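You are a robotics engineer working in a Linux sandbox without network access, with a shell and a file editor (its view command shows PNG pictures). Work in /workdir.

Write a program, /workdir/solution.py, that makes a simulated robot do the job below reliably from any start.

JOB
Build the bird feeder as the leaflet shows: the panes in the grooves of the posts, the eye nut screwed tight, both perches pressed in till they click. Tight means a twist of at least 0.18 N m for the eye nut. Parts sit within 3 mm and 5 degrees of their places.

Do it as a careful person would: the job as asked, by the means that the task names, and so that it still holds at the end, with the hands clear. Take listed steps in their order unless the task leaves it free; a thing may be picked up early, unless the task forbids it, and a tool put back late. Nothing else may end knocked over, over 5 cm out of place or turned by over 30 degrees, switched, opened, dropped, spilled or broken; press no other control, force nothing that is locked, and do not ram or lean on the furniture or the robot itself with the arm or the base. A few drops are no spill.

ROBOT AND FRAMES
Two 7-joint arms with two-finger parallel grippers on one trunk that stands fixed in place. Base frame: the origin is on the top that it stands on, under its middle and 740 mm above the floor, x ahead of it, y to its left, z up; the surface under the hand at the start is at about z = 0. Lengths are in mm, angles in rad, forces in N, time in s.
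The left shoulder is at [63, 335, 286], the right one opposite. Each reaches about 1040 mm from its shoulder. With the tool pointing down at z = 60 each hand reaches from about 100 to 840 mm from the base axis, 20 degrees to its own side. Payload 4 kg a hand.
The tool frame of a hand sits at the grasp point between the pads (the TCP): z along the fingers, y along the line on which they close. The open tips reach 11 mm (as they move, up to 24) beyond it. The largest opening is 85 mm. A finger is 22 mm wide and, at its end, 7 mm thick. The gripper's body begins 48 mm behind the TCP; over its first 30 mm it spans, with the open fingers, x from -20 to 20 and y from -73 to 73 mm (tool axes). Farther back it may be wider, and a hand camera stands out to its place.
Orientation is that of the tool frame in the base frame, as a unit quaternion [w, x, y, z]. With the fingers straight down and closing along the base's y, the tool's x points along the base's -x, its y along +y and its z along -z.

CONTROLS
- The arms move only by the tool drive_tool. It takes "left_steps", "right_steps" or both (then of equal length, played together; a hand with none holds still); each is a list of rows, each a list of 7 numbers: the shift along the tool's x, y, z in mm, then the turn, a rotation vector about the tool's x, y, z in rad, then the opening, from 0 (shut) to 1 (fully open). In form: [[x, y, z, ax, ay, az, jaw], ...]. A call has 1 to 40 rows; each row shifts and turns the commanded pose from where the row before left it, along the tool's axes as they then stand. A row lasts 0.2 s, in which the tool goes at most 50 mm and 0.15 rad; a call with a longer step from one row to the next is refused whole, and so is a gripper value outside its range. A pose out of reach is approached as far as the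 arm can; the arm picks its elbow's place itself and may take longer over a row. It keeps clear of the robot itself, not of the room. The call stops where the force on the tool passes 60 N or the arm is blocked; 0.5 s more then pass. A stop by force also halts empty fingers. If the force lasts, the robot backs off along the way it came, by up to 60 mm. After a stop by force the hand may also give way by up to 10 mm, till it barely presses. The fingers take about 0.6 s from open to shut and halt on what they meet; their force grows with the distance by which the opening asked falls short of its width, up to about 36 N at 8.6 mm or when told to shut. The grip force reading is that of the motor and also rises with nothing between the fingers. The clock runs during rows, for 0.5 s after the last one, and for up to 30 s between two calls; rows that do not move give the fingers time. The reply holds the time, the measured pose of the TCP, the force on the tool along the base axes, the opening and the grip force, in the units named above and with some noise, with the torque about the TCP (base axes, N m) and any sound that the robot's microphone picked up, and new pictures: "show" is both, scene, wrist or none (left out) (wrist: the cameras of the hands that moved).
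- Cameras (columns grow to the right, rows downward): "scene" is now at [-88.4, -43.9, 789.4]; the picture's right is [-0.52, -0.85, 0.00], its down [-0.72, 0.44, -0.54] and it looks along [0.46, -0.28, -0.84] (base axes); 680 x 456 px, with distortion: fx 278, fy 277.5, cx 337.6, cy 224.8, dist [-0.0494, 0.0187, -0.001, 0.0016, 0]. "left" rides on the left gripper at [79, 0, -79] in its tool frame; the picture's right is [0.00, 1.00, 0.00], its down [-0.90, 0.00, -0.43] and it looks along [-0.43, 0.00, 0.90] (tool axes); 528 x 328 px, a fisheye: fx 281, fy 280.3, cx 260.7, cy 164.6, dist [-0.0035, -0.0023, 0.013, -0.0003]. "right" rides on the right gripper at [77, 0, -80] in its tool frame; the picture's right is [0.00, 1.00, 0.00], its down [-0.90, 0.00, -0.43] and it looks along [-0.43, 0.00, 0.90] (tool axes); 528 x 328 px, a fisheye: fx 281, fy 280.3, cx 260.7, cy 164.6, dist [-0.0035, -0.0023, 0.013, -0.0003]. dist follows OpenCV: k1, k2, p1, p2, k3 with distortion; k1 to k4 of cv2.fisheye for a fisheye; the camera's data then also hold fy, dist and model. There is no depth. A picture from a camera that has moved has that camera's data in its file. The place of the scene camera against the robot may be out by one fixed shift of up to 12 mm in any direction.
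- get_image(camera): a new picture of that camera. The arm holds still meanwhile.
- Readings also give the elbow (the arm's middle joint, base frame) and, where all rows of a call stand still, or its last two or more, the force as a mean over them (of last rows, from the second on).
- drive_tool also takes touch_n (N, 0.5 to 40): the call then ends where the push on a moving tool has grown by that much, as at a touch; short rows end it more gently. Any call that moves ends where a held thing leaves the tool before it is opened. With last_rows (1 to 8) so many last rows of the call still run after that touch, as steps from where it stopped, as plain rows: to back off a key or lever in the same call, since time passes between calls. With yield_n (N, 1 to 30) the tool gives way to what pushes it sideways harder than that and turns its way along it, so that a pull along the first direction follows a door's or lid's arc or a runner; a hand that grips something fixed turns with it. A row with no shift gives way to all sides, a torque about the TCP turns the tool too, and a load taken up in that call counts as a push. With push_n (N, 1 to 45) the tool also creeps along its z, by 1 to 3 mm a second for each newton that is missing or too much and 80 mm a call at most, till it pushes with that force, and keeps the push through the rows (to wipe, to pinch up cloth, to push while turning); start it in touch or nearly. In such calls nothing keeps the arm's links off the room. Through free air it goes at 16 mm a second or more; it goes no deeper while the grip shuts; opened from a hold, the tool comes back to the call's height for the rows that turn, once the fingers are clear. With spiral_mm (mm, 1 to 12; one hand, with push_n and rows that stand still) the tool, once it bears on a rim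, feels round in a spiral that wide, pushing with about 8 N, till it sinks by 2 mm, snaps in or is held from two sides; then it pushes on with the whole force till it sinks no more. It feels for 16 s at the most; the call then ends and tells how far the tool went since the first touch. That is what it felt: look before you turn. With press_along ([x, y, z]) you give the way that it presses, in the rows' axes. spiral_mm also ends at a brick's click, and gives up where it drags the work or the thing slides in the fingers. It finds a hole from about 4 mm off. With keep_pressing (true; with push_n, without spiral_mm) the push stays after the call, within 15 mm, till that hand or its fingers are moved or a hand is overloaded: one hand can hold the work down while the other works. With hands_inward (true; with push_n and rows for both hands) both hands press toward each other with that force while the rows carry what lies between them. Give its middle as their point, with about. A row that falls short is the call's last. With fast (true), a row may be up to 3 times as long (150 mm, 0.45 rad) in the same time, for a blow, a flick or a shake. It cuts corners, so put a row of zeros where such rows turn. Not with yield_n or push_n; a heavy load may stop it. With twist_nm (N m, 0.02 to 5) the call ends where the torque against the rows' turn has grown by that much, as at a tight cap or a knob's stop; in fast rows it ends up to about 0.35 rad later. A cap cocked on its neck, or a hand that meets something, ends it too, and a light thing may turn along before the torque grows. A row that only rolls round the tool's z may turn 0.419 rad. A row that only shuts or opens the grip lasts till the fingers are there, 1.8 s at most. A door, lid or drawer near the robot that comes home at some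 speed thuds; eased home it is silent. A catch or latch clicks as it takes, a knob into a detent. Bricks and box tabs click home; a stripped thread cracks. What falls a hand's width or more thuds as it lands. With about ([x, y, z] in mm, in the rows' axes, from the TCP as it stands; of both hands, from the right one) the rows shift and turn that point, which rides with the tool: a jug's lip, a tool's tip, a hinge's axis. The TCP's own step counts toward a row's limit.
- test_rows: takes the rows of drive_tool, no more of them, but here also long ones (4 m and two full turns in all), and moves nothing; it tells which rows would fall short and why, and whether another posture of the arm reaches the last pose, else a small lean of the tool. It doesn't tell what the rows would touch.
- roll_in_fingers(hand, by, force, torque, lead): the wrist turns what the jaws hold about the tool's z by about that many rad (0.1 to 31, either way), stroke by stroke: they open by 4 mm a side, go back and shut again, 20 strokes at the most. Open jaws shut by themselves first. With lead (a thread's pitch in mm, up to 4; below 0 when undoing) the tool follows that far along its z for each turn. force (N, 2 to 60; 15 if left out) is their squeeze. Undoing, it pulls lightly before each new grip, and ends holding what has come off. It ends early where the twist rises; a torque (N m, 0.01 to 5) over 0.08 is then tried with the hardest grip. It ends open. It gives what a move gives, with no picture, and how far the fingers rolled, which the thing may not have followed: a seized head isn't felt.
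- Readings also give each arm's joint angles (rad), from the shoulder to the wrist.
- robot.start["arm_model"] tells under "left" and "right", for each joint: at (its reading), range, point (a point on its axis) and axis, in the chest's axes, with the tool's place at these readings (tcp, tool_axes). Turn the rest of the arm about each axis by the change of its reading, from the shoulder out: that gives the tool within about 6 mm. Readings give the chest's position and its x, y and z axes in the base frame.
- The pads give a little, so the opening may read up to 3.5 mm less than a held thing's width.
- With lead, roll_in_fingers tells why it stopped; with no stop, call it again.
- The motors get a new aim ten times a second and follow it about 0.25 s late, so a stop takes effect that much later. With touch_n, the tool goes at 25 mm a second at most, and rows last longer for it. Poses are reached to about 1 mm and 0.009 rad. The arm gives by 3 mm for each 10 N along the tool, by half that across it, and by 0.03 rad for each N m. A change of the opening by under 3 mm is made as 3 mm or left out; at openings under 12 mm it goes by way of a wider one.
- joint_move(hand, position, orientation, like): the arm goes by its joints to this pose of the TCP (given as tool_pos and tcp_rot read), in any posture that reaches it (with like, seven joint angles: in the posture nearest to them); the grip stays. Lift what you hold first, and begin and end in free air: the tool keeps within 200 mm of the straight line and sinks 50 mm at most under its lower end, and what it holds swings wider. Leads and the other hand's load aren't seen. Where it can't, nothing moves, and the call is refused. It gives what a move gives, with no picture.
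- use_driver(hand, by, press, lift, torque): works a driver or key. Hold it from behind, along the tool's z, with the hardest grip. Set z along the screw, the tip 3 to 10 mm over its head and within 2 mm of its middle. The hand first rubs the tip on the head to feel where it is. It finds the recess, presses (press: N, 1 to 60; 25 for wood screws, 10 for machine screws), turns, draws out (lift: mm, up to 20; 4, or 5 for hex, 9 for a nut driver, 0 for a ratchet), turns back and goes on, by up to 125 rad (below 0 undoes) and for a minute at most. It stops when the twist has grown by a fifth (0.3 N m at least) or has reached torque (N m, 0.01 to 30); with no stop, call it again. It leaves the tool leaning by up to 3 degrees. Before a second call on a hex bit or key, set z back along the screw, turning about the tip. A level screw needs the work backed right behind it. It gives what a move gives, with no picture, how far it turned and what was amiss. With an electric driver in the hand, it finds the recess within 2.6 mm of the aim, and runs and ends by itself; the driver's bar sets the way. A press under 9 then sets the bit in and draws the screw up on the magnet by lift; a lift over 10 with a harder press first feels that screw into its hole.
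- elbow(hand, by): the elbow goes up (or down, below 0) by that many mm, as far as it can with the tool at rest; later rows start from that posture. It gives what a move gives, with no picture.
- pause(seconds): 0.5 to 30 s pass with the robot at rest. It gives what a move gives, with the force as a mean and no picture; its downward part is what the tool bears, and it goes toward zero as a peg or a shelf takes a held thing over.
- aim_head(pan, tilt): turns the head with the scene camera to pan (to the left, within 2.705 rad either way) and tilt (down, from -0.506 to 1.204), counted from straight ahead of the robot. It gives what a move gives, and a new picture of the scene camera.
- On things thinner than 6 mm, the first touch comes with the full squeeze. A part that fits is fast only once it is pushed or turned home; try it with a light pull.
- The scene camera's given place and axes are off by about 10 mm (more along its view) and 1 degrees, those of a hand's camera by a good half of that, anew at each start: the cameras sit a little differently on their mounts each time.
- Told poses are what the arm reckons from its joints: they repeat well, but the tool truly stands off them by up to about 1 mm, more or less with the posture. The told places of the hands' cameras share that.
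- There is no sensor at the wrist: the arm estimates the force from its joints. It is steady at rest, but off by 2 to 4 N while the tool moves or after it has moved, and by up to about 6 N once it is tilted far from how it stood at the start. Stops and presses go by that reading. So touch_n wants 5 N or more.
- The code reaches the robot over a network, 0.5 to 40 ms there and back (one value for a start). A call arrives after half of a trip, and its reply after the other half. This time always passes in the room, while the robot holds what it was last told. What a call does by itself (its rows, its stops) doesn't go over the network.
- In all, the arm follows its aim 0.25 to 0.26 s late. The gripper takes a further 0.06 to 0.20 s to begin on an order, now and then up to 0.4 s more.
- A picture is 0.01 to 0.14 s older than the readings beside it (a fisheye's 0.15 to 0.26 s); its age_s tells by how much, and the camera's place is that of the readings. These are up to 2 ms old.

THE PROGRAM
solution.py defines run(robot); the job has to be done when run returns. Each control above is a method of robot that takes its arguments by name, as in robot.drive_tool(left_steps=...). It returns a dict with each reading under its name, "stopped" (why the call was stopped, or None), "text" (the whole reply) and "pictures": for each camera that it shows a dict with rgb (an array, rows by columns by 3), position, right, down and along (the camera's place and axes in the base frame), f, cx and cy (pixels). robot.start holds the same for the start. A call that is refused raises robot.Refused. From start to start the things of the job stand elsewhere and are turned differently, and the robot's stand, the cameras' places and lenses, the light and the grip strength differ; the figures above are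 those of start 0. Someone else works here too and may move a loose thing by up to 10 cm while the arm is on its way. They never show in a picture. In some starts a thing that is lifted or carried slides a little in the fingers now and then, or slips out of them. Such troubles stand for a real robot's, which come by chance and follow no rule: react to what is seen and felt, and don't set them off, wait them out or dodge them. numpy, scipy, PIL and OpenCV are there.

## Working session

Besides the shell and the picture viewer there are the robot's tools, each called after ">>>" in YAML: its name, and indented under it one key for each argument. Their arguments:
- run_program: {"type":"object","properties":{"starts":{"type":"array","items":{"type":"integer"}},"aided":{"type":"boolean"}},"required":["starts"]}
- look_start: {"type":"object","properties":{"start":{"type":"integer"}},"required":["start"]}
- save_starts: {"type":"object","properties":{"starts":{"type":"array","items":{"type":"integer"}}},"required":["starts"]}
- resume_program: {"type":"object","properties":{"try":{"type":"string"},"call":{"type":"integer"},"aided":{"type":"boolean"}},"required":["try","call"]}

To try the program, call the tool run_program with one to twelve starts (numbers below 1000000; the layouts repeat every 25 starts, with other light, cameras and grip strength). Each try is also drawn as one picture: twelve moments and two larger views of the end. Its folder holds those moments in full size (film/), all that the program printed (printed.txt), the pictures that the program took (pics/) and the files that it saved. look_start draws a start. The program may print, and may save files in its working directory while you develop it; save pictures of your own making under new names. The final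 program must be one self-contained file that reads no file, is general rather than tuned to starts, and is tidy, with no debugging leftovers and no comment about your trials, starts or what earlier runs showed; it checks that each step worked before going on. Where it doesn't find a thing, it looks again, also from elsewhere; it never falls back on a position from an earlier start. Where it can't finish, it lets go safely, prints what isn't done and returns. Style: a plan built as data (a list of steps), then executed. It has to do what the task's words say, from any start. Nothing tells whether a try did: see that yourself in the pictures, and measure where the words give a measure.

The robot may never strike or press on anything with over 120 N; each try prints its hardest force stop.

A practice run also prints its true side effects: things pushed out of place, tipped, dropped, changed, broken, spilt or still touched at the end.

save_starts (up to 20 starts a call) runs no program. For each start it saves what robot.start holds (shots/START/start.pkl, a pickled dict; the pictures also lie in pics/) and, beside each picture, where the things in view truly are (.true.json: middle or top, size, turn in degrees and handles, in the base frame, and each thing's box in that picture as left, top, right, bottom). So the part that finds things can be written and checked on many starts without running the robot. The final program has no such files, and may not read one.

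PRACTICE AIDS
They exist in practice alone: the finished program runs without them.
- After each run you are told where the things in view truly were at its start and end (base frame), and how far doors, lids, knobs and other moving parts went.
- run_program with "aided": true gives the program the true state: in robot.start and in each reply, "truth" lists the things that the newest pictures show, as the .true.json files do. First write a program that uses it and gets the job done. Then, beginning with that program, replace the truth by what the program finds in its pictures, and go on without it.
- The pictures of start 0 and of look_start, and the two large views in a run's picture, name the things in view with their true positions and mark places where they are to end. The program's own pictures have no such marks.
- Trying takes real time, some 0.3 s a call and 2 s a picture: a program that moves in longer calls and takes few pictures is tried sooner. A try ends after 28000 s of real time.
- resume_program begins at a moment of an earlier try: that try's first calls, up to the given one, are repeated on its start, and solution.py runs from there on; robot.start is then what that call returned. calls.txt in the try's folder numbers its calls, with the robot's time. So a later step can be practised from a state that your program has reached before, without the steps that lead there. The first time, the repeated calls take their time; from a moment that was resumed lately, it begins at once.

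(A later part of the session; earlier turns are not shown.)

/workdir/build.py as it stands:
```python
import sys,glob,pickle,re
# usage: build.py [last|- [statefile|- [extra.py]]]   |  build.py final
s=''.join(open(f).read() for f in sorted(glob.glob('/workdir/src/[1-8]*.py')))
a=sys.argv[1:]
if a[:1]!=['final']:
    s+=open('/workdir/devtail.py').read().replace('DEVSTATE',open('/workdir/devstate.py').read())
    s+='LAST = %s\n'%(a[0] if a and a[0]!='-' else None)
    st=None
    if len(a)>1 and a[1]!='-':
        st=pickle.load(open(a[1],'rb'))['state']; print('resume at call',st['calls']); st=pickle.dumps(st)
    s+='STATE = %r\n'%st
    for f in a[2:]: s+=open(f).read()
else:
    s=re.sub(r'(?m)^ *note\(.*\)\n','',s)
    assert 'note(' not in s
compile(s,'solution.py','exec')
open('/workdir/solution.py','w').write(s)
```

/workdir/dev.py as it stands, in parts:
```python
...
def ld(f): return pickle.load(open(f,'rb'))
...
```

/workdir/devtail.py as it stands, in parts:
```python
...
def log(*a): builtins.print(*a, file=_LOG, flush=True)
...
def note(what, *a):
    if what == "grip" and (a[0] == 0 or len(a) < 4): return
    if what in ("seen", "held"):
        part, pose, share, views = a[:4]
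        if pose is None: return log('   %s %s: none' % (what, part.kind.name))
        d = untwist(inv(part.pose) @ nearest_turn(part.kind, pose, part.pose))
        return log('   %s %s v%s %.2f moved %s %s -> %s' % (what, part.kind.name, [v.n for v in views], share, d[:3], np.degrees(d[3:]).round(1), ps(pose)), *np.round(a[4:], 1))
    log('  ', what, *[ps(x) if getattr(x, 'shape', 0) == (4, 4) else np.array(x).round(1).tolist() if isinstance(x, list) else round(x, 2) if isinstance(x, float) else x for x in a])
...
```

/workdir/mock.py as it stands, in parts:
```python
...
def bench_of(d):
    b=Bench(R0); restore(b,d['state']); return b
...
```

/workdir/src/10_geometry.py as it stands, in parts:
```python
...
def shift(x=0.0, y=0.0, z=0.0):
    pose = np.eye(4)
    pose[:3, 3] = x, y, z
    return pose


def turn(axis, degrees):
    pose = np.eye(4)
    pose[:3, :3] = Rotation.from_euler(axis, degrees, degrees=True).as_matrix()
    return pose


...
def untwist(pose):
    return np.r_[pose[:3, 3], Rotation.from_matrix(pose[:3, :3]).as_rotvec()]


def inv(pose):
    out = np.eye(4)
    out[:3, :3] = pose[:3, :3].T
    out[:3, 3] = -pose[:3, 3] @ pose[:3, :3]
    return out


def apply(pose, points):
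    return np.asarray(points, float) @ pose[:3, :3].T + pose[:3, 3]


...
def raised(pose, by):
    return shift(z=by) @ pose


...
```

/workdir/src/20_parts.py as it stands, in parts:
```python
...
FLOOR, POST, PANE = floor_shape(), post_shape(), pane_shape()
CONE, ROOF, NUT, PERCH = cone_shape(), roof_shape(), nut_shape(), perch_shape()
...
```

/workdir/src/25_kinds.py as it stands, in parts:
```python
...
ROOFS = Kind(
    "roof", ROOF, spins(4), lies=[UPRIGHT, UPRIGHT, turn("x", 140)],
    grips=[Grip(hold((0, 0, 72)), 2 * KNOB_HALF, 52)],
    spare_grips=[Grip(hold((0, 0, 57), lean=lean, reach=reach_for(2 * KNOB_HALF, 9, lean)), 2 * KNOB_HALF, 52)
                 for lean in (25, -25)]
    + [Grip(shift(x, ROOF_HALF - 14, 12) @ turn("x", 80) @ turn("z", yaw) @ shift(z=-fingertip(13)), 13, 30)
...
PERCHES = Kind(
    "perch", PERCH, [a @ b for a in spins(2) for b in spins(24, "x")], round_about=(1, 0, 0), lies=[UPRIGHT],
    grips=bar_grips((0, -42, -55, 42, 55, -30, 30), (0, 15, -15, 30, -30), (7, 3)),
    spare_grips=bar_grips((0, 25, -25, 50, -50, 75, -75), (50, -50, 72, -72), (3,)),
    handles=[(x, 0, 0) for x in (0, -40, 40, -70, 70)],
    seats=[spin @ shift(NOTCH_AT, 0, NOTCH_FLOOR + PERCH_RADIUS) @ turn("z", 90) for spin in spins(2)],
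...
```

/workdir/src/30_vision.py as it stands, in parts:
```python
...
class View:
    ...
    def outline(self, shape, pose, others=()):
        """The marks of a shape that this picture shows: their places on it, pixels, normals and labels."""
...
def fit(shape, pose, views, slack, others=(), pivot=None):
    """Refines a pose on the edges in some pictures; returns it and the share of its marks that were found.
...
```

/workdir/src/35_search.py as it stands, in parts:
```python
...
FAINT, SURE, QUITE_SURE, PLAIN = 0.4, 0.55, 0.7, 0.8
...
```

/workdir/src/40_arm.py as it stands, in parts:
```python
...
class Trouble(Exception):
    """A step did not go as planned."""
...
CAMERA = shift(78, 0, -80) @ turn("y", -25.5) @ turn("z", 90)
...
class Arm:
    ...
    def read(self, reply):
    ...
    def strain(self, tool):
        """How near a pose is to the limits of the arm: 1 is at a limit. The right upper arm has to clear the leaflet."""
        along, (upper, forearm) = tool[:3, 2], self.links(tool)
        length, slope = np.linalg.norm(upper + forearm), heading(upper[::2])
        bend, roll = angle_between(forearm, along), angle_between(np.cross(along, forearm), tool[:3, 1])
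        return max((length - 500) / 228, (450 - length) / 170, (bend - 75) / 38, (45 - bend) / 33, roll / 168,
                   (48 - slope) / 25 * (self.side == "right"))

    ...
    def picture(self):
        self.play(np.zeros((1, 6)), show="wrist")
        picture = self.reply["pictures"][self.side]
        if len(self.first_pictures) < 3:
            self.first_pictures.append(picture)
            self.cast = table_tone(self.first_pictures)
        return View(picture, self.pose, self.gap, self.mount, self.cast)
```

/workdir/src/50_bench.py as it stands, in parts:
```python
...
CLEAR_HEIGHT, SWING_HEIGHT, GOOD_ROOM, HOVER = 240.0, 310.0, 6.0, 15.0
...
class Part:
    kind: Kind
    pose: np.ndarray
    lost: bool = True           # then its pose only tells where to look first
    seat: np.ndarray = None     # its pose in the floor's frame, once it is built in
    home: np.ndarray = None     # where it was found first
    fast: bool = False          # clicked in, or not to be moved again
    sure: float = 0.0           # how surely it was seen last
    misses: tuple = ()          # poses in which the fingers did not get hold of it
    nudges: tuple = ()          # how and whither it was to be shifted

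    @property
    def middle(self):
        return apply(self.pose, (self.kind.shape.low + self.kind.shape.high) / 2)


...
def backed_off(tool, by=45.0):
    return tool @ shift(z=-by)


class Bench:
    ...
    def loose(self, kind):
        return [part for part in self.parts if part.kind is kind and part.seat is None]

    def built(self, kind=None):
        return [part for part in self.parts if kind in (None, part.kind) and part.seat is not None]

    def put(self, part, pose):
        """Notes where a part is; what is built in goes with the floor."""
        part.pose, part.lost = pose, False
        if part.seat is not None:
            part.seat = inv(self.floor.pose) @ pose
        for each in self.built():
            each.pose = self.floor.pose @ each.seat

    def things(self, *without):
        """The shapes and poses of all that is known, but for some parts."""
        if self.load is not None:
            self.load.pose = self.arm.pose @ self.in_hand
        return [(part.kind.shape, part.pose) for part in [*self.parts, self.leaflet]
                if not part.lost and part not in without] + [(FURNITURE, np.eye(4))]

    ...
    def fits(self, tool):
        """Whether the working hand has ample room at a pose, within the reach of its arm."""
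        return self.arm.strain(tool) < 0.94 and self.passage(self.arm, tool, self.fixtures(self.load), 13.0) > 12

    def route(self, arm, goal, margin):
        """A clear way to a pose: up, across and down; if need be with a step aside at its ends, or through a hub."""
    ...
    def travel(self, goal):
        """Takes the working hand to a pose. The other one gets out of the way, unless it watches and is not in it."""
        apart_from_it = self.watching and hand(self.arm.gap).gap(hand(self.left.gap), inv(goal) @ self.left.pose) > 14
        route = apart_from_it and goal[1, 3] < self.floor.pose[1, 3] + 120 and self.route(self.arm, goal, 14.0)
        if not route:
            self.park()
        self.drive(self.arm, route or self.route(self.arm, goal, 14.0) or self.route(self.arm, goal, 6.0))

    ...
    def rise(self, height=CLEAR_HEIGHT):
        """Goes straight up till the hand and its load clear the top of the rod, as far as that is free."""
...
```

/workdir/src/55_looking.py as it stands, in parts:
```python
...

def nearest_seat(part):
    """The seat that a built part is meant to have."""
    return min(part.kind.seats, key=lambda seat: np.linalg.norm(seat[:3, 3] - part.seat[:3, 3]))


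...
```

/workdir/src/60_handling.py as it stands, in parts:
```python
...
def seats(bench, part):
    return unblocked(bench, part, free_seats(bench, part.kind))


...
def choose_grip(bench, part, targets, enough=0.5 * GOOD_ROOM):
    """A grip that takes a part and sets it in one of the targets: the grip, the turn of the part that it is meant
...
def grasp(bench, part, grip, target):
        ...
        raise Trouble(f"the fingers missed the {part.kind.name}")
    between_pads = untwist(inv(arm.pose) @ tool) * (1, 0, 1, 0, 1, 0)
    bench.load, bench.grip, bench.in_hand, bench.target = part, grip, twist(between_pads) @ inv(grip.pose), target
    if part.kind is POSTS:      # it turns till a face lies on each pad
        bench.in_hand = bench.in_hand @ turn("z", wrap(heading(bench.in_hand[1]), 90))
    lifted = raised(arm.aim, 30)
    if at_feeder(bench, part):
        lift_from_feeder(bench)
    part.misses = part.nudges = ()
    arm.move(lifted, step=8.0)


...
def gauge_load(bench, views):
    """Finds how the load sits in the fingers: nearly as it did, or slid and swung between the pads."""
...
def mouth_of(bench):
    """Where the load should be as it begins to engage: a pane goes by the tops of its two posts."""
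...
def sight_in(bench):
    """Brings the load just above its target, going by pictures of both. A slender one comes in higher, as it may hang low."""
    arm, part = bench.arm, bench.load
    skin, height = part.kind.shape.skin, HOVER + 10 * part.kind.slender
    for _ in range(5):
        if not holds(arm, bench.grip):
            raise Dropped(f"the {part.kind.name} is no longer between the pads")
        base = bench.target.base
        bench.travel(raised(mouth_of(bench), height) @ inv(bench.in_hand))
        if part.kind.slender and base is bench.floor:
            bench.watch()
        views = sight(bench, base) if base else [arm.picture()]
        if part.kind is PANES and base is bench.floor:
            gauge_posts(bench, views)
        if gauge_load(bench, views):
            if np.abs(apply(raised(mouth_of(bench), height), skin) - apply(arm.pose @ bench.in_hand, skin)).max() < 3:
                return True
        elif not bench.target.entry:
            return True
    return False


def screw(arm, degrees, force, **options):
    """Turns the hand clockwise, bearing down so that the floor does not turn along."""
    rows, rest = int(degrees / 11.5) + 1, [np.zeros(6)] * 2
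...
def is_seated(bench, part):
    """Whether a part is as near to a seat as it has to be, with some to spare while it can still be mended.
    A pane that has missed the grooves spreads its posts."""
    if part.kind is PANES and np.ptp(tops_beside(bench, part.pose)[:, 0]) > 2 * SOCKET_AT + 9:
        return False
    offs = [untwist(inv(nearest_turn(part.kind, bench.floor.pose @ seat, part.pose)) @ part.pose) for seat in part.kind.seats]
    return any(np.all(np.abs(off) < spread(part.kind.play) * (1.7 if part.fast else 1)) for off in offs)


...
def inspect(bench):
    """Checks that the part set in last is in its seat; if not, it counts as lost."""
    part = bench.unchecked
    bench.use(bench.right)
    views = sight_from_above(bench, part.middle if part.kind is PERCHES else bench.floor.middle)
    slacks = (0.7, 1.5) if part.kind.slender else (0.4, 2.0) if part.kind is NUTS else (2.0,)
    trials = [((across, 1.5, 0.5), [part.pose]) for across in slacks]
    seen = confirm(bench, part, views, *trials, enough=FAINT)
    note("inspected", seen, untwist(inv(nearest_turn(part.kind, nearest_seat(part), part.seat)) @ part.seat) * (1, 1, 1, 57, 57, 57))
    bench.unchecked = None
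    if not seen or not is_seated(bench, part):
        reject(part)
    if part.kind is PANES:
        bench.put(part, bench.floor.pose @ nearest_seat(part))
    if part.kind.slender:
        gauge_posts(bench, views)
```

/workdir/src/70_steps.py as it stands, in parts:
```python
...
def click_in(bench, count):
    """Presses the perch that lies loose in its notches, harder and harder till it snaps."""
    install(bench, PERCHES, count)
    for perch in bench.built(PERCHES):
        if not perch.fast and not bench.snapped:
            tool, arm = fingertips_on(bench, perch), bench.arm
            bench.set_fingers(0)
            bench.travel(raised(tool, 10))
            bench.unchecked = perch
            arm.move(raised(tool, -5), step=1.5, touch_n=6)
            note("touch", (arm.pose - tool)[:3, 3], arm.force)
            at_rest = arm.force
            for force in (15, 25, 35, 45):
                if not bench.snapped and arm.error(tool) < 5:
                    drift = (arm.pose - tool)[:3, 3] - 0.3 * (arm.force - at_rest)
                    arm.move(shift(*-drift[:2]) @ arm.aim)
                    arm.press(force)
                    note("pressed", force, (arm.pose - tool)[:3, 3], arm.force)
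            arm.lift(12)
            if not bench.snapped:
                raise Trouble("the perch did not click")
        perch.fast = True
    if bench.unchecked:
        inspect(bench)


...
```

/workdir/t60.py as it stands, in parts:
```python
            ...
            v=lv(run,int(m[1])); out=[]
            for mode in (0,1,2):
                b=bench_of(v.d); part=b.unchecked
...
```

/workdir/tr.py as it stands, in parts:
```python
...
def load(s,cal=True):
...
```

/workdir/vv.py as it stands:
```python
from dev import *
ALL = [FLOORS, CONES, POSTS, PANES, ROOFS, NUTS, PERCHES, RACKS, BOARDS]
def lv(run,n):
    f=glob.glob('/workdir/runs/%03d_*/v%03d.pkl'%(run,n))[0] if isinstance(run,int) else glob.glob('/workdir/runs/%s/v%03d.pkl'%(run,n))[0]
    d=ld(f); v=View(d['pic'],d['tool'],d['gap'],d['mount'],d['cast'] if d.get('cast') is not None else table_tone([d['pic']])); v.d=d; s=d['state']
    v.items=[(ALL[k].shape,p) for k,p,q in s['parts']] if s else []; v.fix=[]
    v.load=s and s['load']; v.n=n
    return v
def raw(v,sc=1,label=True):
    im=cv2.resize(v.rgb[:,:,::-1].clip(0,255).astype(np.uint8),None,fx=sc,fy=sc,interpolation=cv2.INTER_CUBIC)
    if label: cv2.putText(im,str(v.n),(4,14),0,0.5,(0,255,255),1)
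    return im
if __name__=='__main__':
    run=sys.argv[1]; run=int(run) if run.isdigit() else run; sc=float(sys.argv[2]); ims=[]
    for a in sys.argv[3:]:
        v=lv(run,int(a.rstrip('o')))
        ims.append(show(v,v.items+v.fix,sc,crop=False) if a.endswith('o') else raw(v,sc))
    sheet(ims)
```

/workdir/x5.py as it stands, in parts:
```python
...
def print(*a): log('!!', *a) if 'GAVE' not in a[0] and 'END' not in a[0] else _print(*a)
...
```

View /workdir/mt1.png

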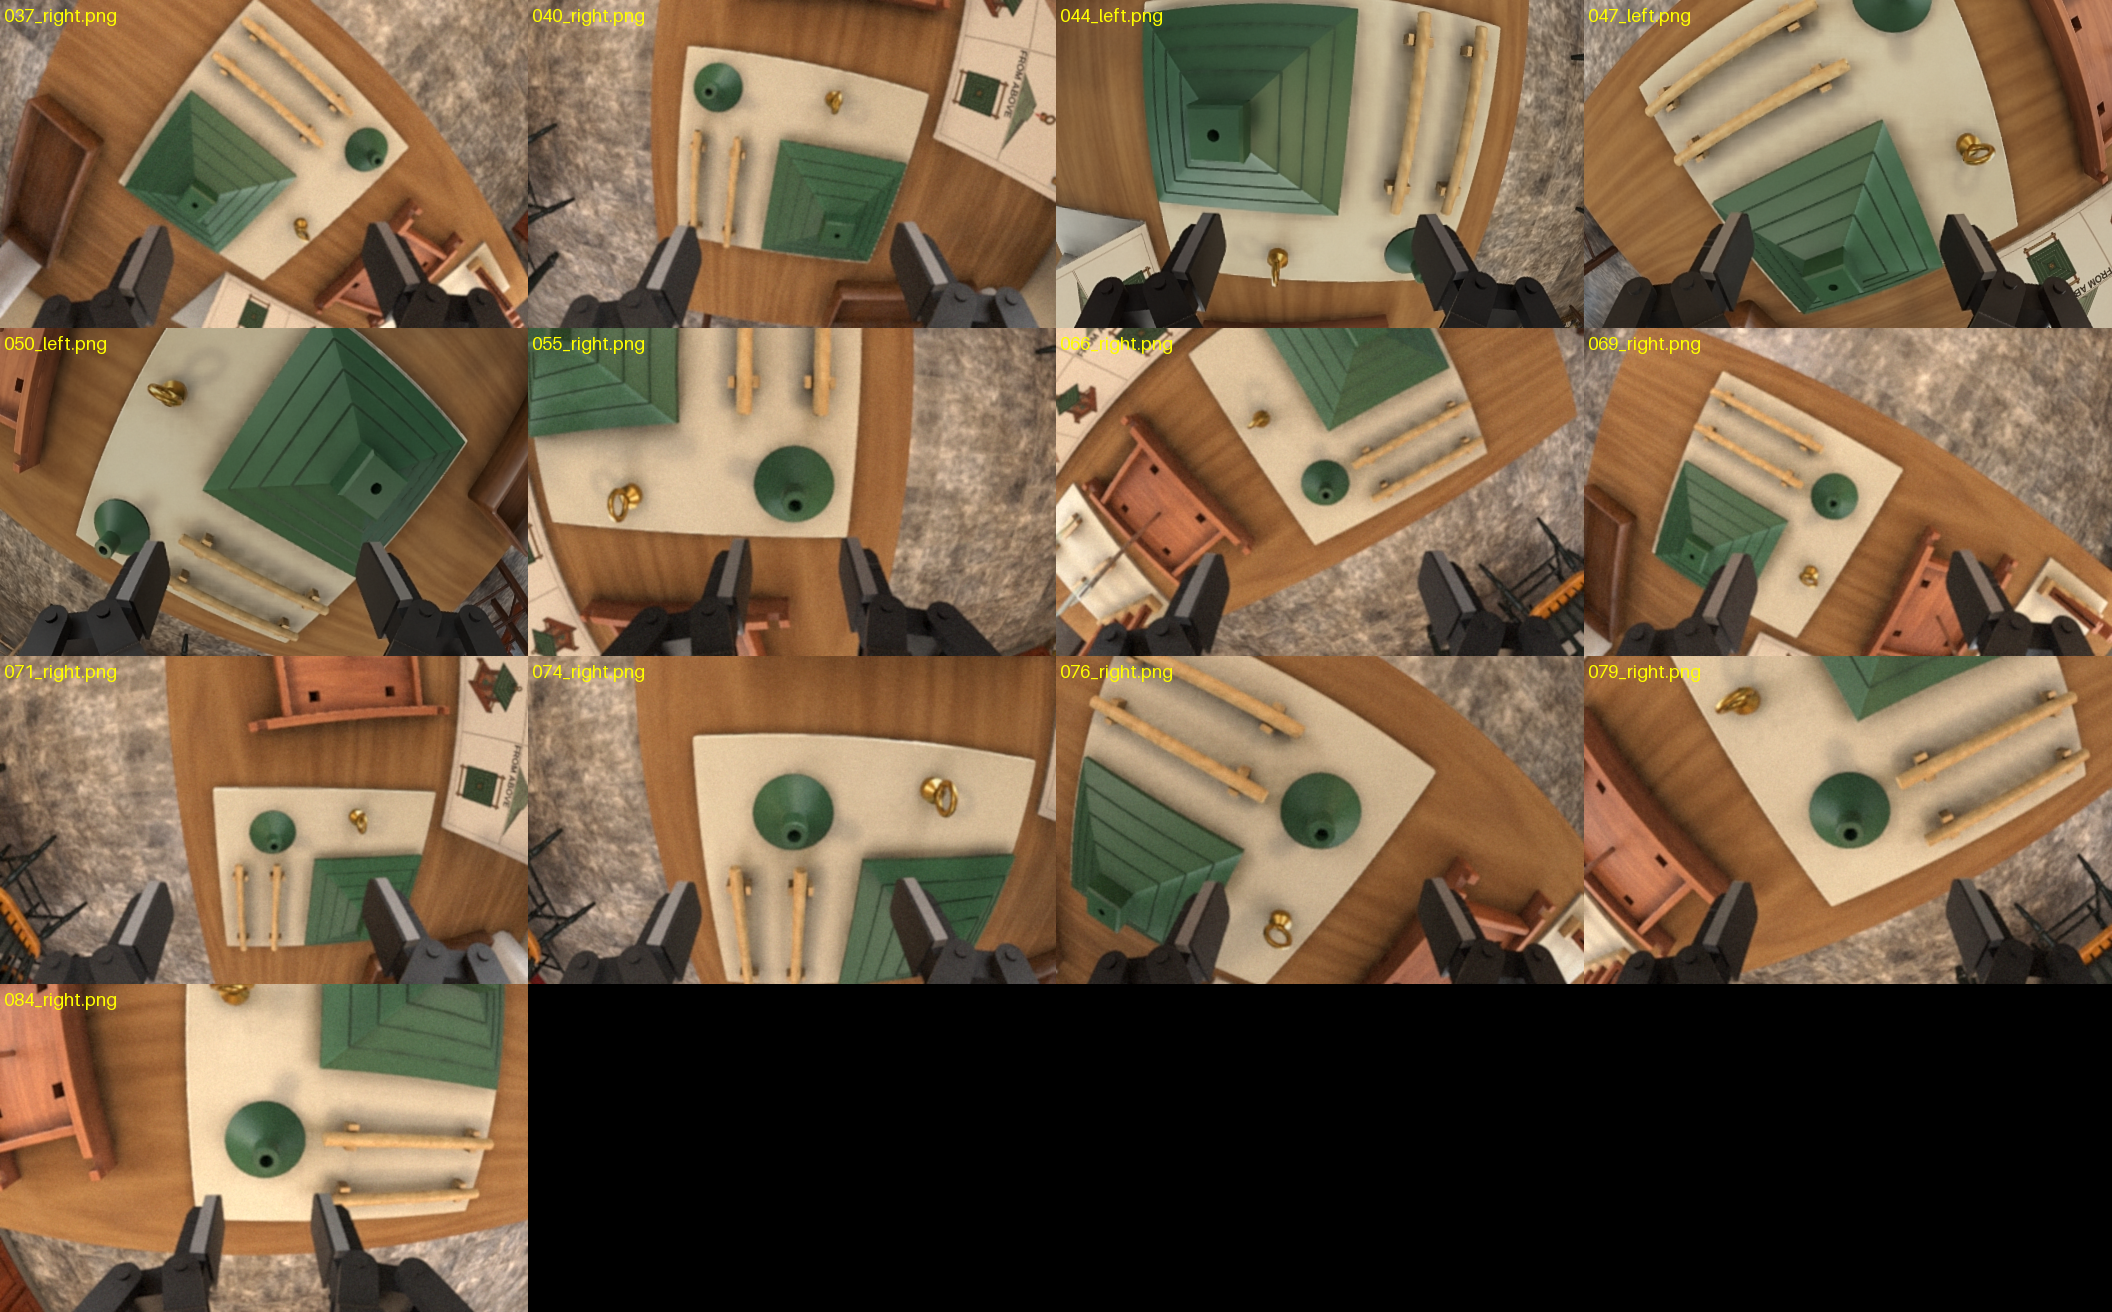

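View /workdir/mt.png

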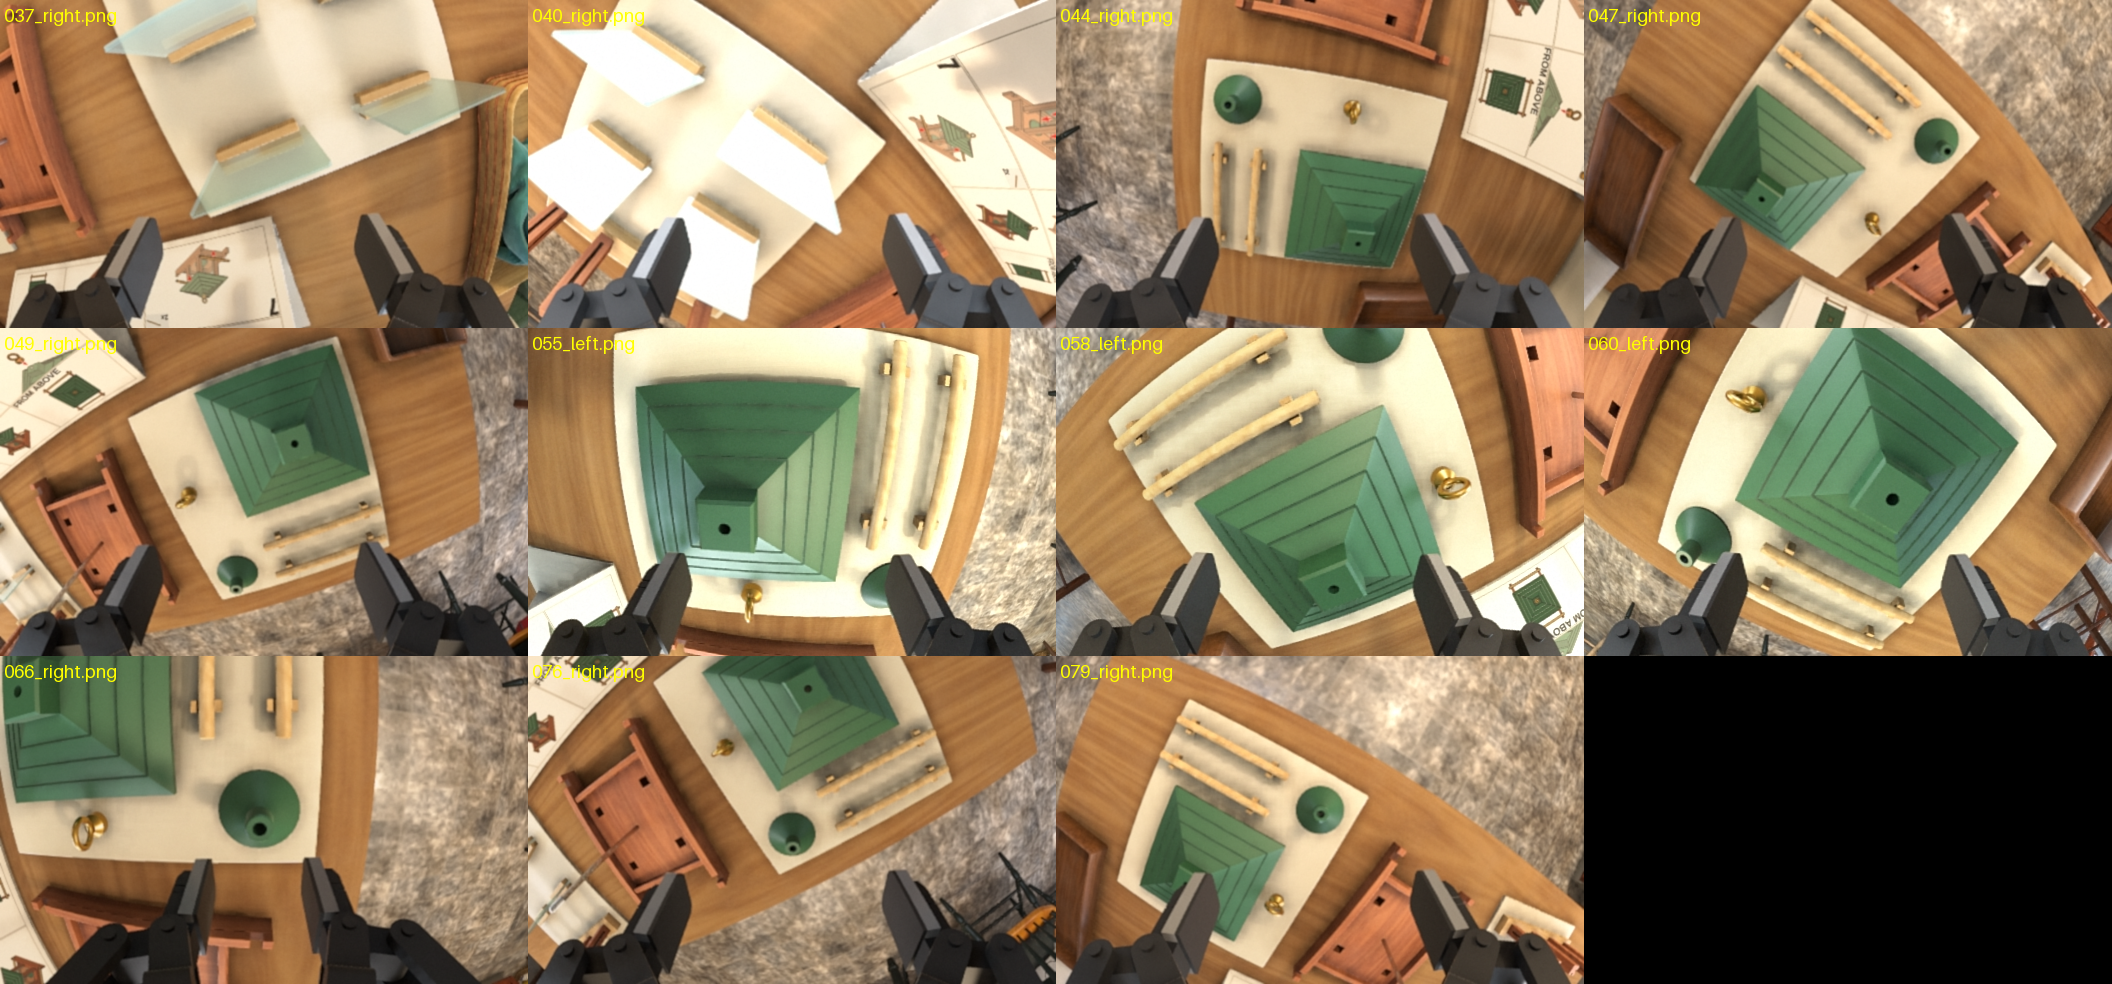

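```bash
cd /workdir && python - <<'E'
def sub(f,a,b):
    s=open(f).read(); assert s.count(a)==1,(f,a,s.count(a)); open(f,'w').write(s.replace(a,b))
sub('src/50_bench.py','''    sure: float = 0.0           # how surely it was seen last
''','''    leeway: float = 1.0         # the share of its kind's play that it is allowed
    sure: float = 0.0           # how surely it was seen last
''')
H='src/60_handling.py'
sub(H,'''    part.misses = part.nudges = ()
''','''    part.misses, part.nudges, part.leeway = (), (), 1.0
''')
sub(H,'(1.7 if part.fast else 1)','(1.7 if part.fast else part.leeway)')
sub(H,'''    """Brings the load just above its target, going by pictures of both. A slender one comes in higher, as it may hang low."""
    arm, part = bench.arm, bench.load
''','''    """Brings the load just above its target, going by pictures of both. A slender one comes in higher, as it may hang low.

    Any other that does not show there, as when the eave hides it, is gauged higher up.
    """
    arm, part, gauged = bench.arm, bench.load, False
''')
sub(H,'''        if gauge_load(bench, views):
''','''        if gauged or gauge_load(bench, views):
''')
sub(H,'''        elif not bench.target.entry:
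            return True
    return False
''','''        elif not bench.target.entry:
            return True
        elif not part.kind.slender:
            bench.rise()
            gauged = gauge_load(bench, [arm.picture()])
    return False
''')
sub(H,'''    slacks = (0.7, 1.5)''','''    if part.kind is PERCHES:
        gauge_rails(bench, views)
    slacks = (0.7, 1.5)''')
sub('src/55_looking.py','''def nearest_seat(part):''','''def gauge_rails(bench, views):
    """Mends the floor's pose by its own edges alone: the roof, which shows far more, has some play on the posts."""
    floor, roofs = bench.floor, [(roof, roof.pose) for roof in bench.built(ROOFS)]
    pose, share = fit(FLOOR, floor.pose, views, (0.3, 0.8, 0.1, 0.1, 0.1, 0.6), bench.things(floor))
    note("rails", share, untwist(inv(floor.pose) @ pose) * (1, 1, 1, 57, 57, 57))
    for part, where in [(floor, pose), *roofs] * bool(share >= SURE):
        bench.put(part, where)


def nearest_seat(part):''')
S='src/70_steps.py'
sub(S,'''    """Presses the perch that lies loose in its notches, harder and harder till it snaps."""
''','''    """Presses the perch that lies loose in its notches, harder and harder till it snaps.

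    One that does not may lie too far off the middle: it is judged more strictly each time, till it is laid afresh.
    """
''')
sub(S,'''                raise Trouble("the perch did not click")''','''                perch.leeway *= 0.4
                raise Trouble("the perch did not click")''')
E
grep -n "SURE *[,=]" src/35_search.py | head -3
sed -i 's/^                    pose,sh=fit(FLOOR.*$/                    sh=fit(FLOOR,b.floor.pose,views,(0.3,.8,.1,.1,.1,.6),b.things(b.floor))[1]; gauge_rails(b,views)/; /b.put(b.floor,pose)/d; s/for mode in (0,1,2)/for mode in (0,1)/' t60.py
sed -i 's/    if mode: b.put(b.floor,fit.*/    if mode: gauge_rails(b,views)/' t61.py
python t61.py 2>&1 | grep -v seen | cut -c1-90; python t60.py 2>&1 | grep -v "seen\|rails" | grep -v "far  "
```

```text
114:FAINT, SURE, QUITE_SURE, PLAIN = 0.4, 0.55, 0.7, 0.8
[ 504.81 -190.19    0.02] 0.9841188524590164 [ 2.28 -4.78  0.94 -0.01  0.   -0.01]
508 [ 0.5  -0.54 -0.63] [ 2.3  -0.6  -0.67] [ 6.4  7.6  9.7 12.1 13.2 11.9  9.1  7.   5.9 
528 [ 0.6  -0.31  0.02] [ 2.58 -0.23  0.01] [ 8.8  8.7  9.7 11.9 13.2 12.2  9.9  8.5  7.8 
546 [ 1.68 -0.38 -1.17] [ 2.93 -0.33 -1.2 ] [ 6.7  7.8 10.1 12.4 13.6 12.8 10.6  8.4  7.5 
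566 [ 1.99 -0.31 -0.53] [ 2.95  0.13 -0.51] [ 8.3  8.7 10.2 12.3 13.6 13.1 10.3  8.3  7.  
588 [ 0.81 -0.26 -0.17] [ 2.52  0.15 -0.2 ] [ 7.7  8.1  9.8 12.3 13.7 12.6 10.2  7.9  6.5 
609 [-0.72 -0.24 -0.54] [-0.24  0.07 -0.52] [ 8.9  9.3 10.4 12.3 13.4 12.2  9.9  8.2  6.9 
048_start152 170 near False [-0.97  0.96  0.   -0.87  0.94  0.77]
048_start152 171 near True [-0.64  0.89  0.   -0.11  0.79  0.83]
048_start159 264 near False [-0.25  0.31  0.   -0.31  0.1   0.83]
048_start159 265 near True [-0.53  0.85  0.   -0.57  0.8   0.77]
048_start164 250 near False [-0.38  0.84  0.   -0.87  0.84  0.75]
048_start164 251 near True [-0.05  0.21  0.   -0.34  0.09  0.88]
048_start168 252 near True [-0.1   1.43  0.   -0.25  1.36  0.92]
048_start170 158 near False [-1.38  0.88  0.   -1.36  1.    0.88]
048_start170 159 near True [-0.16  0.97  0.   -0.1   0.91  0.95]
048_start171 180 near False [-0.42  0.61  0.   -0.43  0.67  0.96]
048_start171 181 near True [-0.08  0.99  0.    0.21  0.97  0.92]
055_start179 98 near False [0.57 1.85 0.   0.54 1.75 0.96]
055_start179 99 near True [-0.21  2.01  0.   -0.32  1.99  0.88]
055_start180 157 near False [-0.21  0.9   0.   -0.28  1.03  0.8 ]
055_start180 158 near True [0.03 0.77 0.   0.33 0.69 0.75]
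055_start181 236 near False [1.12 1.22 0.   1.22 1.21 0.85]
055_start181 237 near True [0.29 0.92 0.   0.02 0.96 1.  ]
055_start182 95 near False [-1.17  1.92  0.   -1.34  1.88  0.9 ]
055_start182 96 near True [-0.48  2.01  0.   -0.41  2.01  1.  ]
055_start183 104 near False [-0.15  0.45  0.    0.03  0.48  1.  ]
055_start183 105 near True [-0.21  0.85  0.   -0.06  0.85  1.  ]
055_start185 137 near False [-0.14  3.29  0.   -0.22  3.13  0.65]
055_start185 138 near True [0.12 0.69 0.   0.18 0.59 0.72]
055_start187 129 near False [-1.59  3.25  0.   -1.47  3.03  0.6 ]
055_start187 130 near True [-0.54  1.33  0.   -0.01  1.35  0.85]
055_start188 210 near False [1.83 0.84 0.   1.66 0.84 0.96]
055_start188 211 near True [0.38 0.37 0.   0.07 0.39 0.79]
056_start190 248 near False [ 0.31  1.38  0.   -0.05  1.35  0.85]
056_start190 249 near True [ 0.33  1.77  0.   -0.04  1.76  0.9 ]
056_start191 252 near False [-0.61  1.82  0.   -0.72  1.74  0.85]
056_start191 253 near True [-0.08  0.93  0.   -0.1   0.97  0.86]
056_start192 117 near True [-0.07  1.14  0.   -0.1   1.    0.8 ]
056_start193 120 near False [-0.48  0.67  0.   -0.36  0.68  0.9 ]
056_start193 121 near True [-0.83  1.14  0.   -0.68  1.11  0.85]
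056_start194 128 near True [-0.45  1.18  0.   -0.1   1.17  0.85]
056_start195 170 near False [-0.55  1.25  0.   -0.27  1.31  0.96]
056_start195 171 near True [-0.23  0.9   0.    0.3   0.87  0.88]
056_start196 229 near True [ 0.05  1.7   0.   -0.44  1.67  1.  ]
056_start197 154 near True [-0.16  1.19  0.    0.06  1.17  0.96]
056_start198 128 near False [-1.26  0.59  0.   -1.68  0.58  0.8 ]
056_start198 129 near True [-0.07  0.29  0.   -0.11  0.28  0.85]
far 0 23 rms [0.34 1.17 0.   0.28 1.14 0.88] max [0.83 2.01 0.   0.68 2.01 1.  ]
far 1 23 rms [0.19 1.51 0.   0.19 1.48 0.98] max [0.47 2.31 0.   0.49 2.29 1.  ]
```

```bash
cd /workdir && python - <<'E'
def sub(f,a,b):
    s=open(f).read(); assert s.count(a)==1,(f,a,s.count(a)); open(f,'w').write(s.replace(a,b))
H='src/60_handling.py'
sub(H,'''            bench.rise()
            gauged =''','''            aloft = (raised(backed_off(arm.aim, back), up) for back, up in ((120, 50), (120, 0), (0, 120)))
            bench.travel(next(filter(bench.fits, aloft), arm.aim))
            gauged =''')
E
cat > t62.py <<'E'
import json,dev
from mock import *
from vv import lv
d=ld('runs/056_start196/s17.pkl')
v=lv('056_start196',228)
for fx,fy,yaw in ((525,-217,-17),(530,-230,-12),(540,-210,14),(505,-265,10),(520,-250,-8),(504,-190,-2),(535,-260,-15)):
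  for seat in (0,1):
    b=bench_of(d); b.put(b.floor,shift(fx,fy,0)@turn('z',yaw)); b.right.pose=b.right.aim=b.right.parked; b.arm=b.left
    p,q=b.loose(PERCHES); q.seat=PERCHES.seats[seat]; b.put(b.floor,b.floor.pose)
    c=choose_grip(b,p,seats(b,p))
    if not c:
        b.arm=b.right; b.left.pose=b.left.aim=b.left.parked; c=choose_grip(b,p,seats(b,p))
    if not c: print(fx,fy,yaw,seat,'none'); continue
    g,_,t=c; b.load,b.grip,b.in_hand,b.target=p,g,inv(g.pose),t; b.arm.gap=10; b.arm.opening=0
    T=raised(mouth_of(b),HOVER)@g.pose; b.arm.pose=b.arm.aim=T
    def marks(T):
        v.tool=T; v.told=T@CAMERA; v.mount=np.zeros(6); v.gap=10
        return len(v.outline(PERCH,T@b.in_hand,b.things(p))[0])
    A=[raised(backed_off(T,back),up) for back,up in ((120,50),(120,0),(0,120))]
    print(fx,fy,yaw,seat,b.arm.side,'marks',marks(T),[(bool(b.fits(a)),marks(a),b.route(b.arm,a,14.0) is not None) for a in A])
E
python t62.py 2>&1 | grep -v "^   "
```

```text
525 -217 -17 0 left marks 51 [(True, 51, True), (True, 51, True), (True, 51, True)]
525 -217 -17 1 left marks 45 [(True, 45, True), (False, 33, True), (True, 45, True)]
530 -230 -12 0 left marks 51 [(True, 51, True), (True, 51, True), (True, 51, True)]
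530 -230 -12 1 left marks 45 [(True, 45, True), (True, 45, True), (True, 45, True)]
540 -210 14 0 left marks 51 [(True, 51, True), (True, 51, True), (True, 51, True)]
540 -210 14 1 left marks 45 [(True, 45, True), (True, 45, True), (True, 45, True)]
505 -265 10 0 left marks 14 [(True, 14, True), (True, 14, True), (True, 14, True)]
505 -265 10 1 left marks 45 [(True, 45, True), (True, 45, True), (True, 45, True)]
520 -250 -8 0 left marks 51 [(True, 51, True), (True, 51, True), (True, 51, True)]
520 -250 -8 1 left marks 45 [(True, 45, True), (True, 45, True), (True, 45, True)]
504 -190 -2 0 left marks 14 [(True, 14, True), (True, 14, True), (True, 14, True)]
504 -190 -2 1 left marks 45 [(True, 45, True), (True, 45, True), (True, 45, True)]
535 -260 -15 0 left marks 51 [(True, 51, True), (True, 51, True), (True, 51, True)]
535 -260 -15 1 left marks 45 [(True, 45, True), (False, 33, True), (True, 45, True)]
```

```bash
cd /workdir && python - <<'E'
import json,glob,numpy as np
from dev import *
F={200:(519,-183,-6),210:(538,-211,13),211:(512,-220,1),212:(539,-230,13),213:(525,-217,-17),215:(519,-230,7),218:(522,-249,-3),221:(513,-242,-7)}
for s,(x,y,a) in F.items():
    P=sorted(glob.glob('runs/05[89]_start%d/pics/*_left.json'%s))
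    for p in P[-1:] if s!=213 else P[-12:]:
        j=json.load(open(p)); T=inv(shift(x,y)@turn('z',a))
        print(s,p[-13:],apply(T,j['position']),T[:3,:3]@j['along'],T[:3,:3]@j['right'])
E
grep -n "def hand" -A32 src/20_parts.py
```

```text
200 485_left.json [107.96  64.44 182.5 ] [-0.   -0.49 -0.87] [-1.  0.  0.]
210 460_left.json [171.75  62.46 163.4 ] [-0.43 -0.49 -0.76] [-0.87 -0.01  0.5 ]
211 443_left.json [-110.46  152.25   57.1 ] [ 0.01 -0.99 -0.17] [ 1.    0.01 -0.  ]
212 494_left.json [173.17  64.6  165.7 ] [-0.44 -0.49 -0.75] [-0.86  0.    0.5 ]
213 575_left.json [ 74.84  65.44 173.9 ] [ 0.23 -0.49 -0.84] [-0.97 -0.01 -0.26]
213 578_left.json [  4.98 409.87 161.6 ] [ 0.16 -0.47 -0.87] [-0.95 -0.32  0.  ]
213 580_left.json [ 36.1  421.99 161.5 ] [-0.05 -0.55 -0.83] [-0.92 -0.31  0.26]
213 587_left.json [ -6.56 443.88 172.7 ] [ 0.16 -0.46 -0.87] [-0.95 -0.32  0.  ]
213 594_left.json [ 74.97  65.69 173.6 ] [ 0.23 -0.49 -0.84] [-0.97 -0.01 -0.26]
213 596_left.json [ 75.07  65.72 173.8 ] [ 0.23 -0.49 -0.84] [-0.97 -0.01 -0.26]
213 598_left.json [ 75.    65.59 173.7 ] [ 0.23 -0.49 -0.84] [-0.97 -0.01 -0.26]
213 600_left.json [ 75.23  65.87 173.5 ] [ 0.23 -0.49 -0.84] [-0.97 -0.01 -0.26]
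213 602_left.json [ 75.21  65.24 174.  ] [ 0.23 -0.49 -0.84] [-0.97 -0.01 -0.26]
213 604_left.json [ 75.26  65.78 173.6 ] [ 0.23 -0.49 -0.84] [-0.97 -0.01 -0.26]
213 606_left.json [ 75.35  65.81 174.  ] [ 0.23 -0.49 -0.84] [-0.97 -0.01 -0.26]
213 608_left.json [ 75.73  65.61 173.8 ] [ 0.23 -0.49 -0.84] [-0.97 -0.01 -0.26]
215 506_left.json [107.12  65.03 182.2 ] [ 0.   -0.49 -0.87] [-1. -0.  0.]
218 415_left.json [107.49  64.11 182.5 ] [-0.01 -0.49 -0.87] [-1.    0.    0.01]
221 454_left.json [106.83  65.41 183.3 ] [ 0.   -0.49 -0.87] [-1. -0. -0.]
156:def hand_shape(gap):
157-    """The gripper with its camera and the wrist, in the tool frame."""
158-    shape = Shape()
159-    half, tip = gap / 2, fingertip(gap)
160-    knuckle = (62 + 0.3 * gap - 0.0027 * gap ** 2, -64 - 0.27 * gap)
161-    for s in SIDES:
162-        shape.solid(block((-11, 11), (s * half, s * (half + 7)), (tip - 38, tip)), skin=4)
163-        shape.solid(block((-8, 8), (s * (half + 6), s * (half + 13.5)), (tip - 42, tip - 7)), skin=4)
164-        heel = [(half + 1, tip - 39), (half + 27, tip - 42), (half + 32, tip - 47)]
165-        shape.solid([(x, s * y, z) for x in (-14, 14) for y, z in
166-                     heel + [knuckle, (knuckle[0] - 4, knuckle[1] - 7), (34, -93), (8, -76)]])
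167-        shape.solid([(x, s * y, z) for x in (-20, 20) for y, z in
168-                     [(half + 1, tip - 41), (half + 15, tip - 43), (20, -80), (7, -76)]])
169-    shape.solid(block((-20, 20), (-25, 25), (-48,)), block((-20, 20), (-42, 42), (-80, -102)))
170-    shape.solid(circle(39, -100, 12), circle(47, -190, 12), circle(47, -340, 12), skin=11)
171-    shape.solid([(x, y, z) for y in (-16, 16) for x, z in ((68, -94), (90, -83), (99, -104), (77, -115))])
172-    shape.solid([(x, y, z) for y in (-7, 7) for x, z in ((36, -118), (36, -126), (72, -103), (74, -110))])
173-    shape.solid(block((35, 74), (-47, 47), (-140, -167)), skin=10)
174-    return shape.solid(block((-62, -36), (-20, 20), (-83, -118)), skin=10)
175-
176-
177-FLOOR, POST, PANE = floor_shape(), post_shape(), pane_shape()
178-CONE, ROOF, NUT, PERCH = cone_shape(), roof_shape(), nut_shape(), perch_shape()
179-RACK, BOARD = rack_shape(), board_shape()
180-
181-TABLE_EDGE = 725.0
182-
183-# Room that is kept for the leaflet on its stand, and for the basket and the tray beside it.
184-LEAFLET, FURNITURE = Shape([CREAM, GLASS, TABLE_WOOD]), Shape([CREAM, GLASS, TABLE_WOOD])
185-LEAFLET.solid(block((-225, -175), (-275, 275), (0, 275)), block((1,), (-275, 275), (0, 5)), skin=25)
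186-FURNITURE.solid(block((120, 415), (-845, -657), (0, 100)), skin=25).solid(block((130, 425), (250, 380), (0, 48)), skin=25)
187-LEAFLET_FOOT = Shape(spacing=4.0).line((0, -150, 3.5), (0, 150, 3.5))
188-HANDS = {}
--
191:def hand(gap):
192-    gap = int(np.clip(round(gap / 2) * 2, 0, 86))
193-    if gap not in HANDS:
194-        HANDS[gap] = hand_shape(gap)
195-    return HANDS[gap]
```

```bash
cd /workdir && python - <<'E'
s=open('t62.py').read()
s=s.replace("((525,-217,-17),(530,-230,-12),(540,-210,14),(505,-265,10),(520,-250,-8),(504,-190,-2),(535,-260,-15))","((525,-217,-17),(526,-217,-16),(527,-218,-18),(530,-230,-14),(535,-240,-12),(540,-250,-8))").replace("for seat in (0,1)","for seat in (1,)").replace("'marks',marks(T)","apply(inv(b.floor.pose),(T@CAMERA)[:3,3]),round(b.arm.strain(T),2),'marks',marks(T)")
open('t63.py','w').write(s)
E
python t63.py 2>&1 | grep -v "^   "; cat x7.py
```

```text
525 -217 -17 1 left [ 75.38  63.56 174.72] 0.76 marks 45 [(True, 45, True), (False, 33, True), (True, 45, True)]
526 -217 -16 1 left [ 75.38  63.56 174.72] 0.77 marks 45 [(True, 45, True), (False, 33, True), (True, 45, True)]
527 -218 -18 1 left [ 75.38  63.56 174.72] 0.78 marks 45 [(True, 45, True), (False, 33, True), (True, 45, True)]
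530 -230 -14 1 left [108.    64.27 183.02] 0.93 marks 45 [(True, 45, True), (True, 45, True), (False, 45, True)]
535 -240 -12 1 left [108.    64.27 183.02] 0.92 marks 45 [(True, 45, True), (True, 45, True), (False, 45, True)]
540 -250 -8 1 left [108.    64.27 183.02] 0.87 marks 45 [(True, 45, True), (True, 45, True), (True, 45, True)]

_lower = lower; _once = []
def lower(bench, aside):
    ok = _lower(bench, aside)
    if ok and bench.load.kind is PERCHES and not _once:
        _once.append(1); lift_from_feeder(bench); log('FREE LIFT OK'); _lower(bench, aside)
        bench.arm.press(12); bench.arm.press(18); log('SNAPPED', bench.snapped); bench.sounds.clear(); lift_from_feeder(bench); log('NOT NOTICED'); _lower(bench, aside)
    return ok
def again(bench):
    for p in bench.built(PERCHES)[-1:]: pass
    p = max(bench.built(PERCHES), key=lambda p: p.pose[0, 3]); p.fast = False; bench.sounds.clear()
    try: click_in(bench, 2)
    except Trouble as t: log(t)
    p.fast = True; inspect(bench)
del PLAN[4]
PLAN.append(('again', again))
```

```bash
cd /workdir && cat > y2.py <<'E'

_lower = lower; _done = []
PERCHES.play = (4.6, 8.0, 8.0, 180, 9, 9)
def lower(bench, aside):
    if bench.load.kind is PERCHES and bench.target.base is bench.floor and bench.load not in _done:
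        _done.append(bench.load); aside = (3.4, 0); log('OFFSET')
    return _lower(bench, aside)
E
python build.py - runs/056_start196/s17.pkl y2.py; python lint.py; python build.py - - y2.py
```

```text
resume at call 722
unused: []
long: [] lines 2536
```

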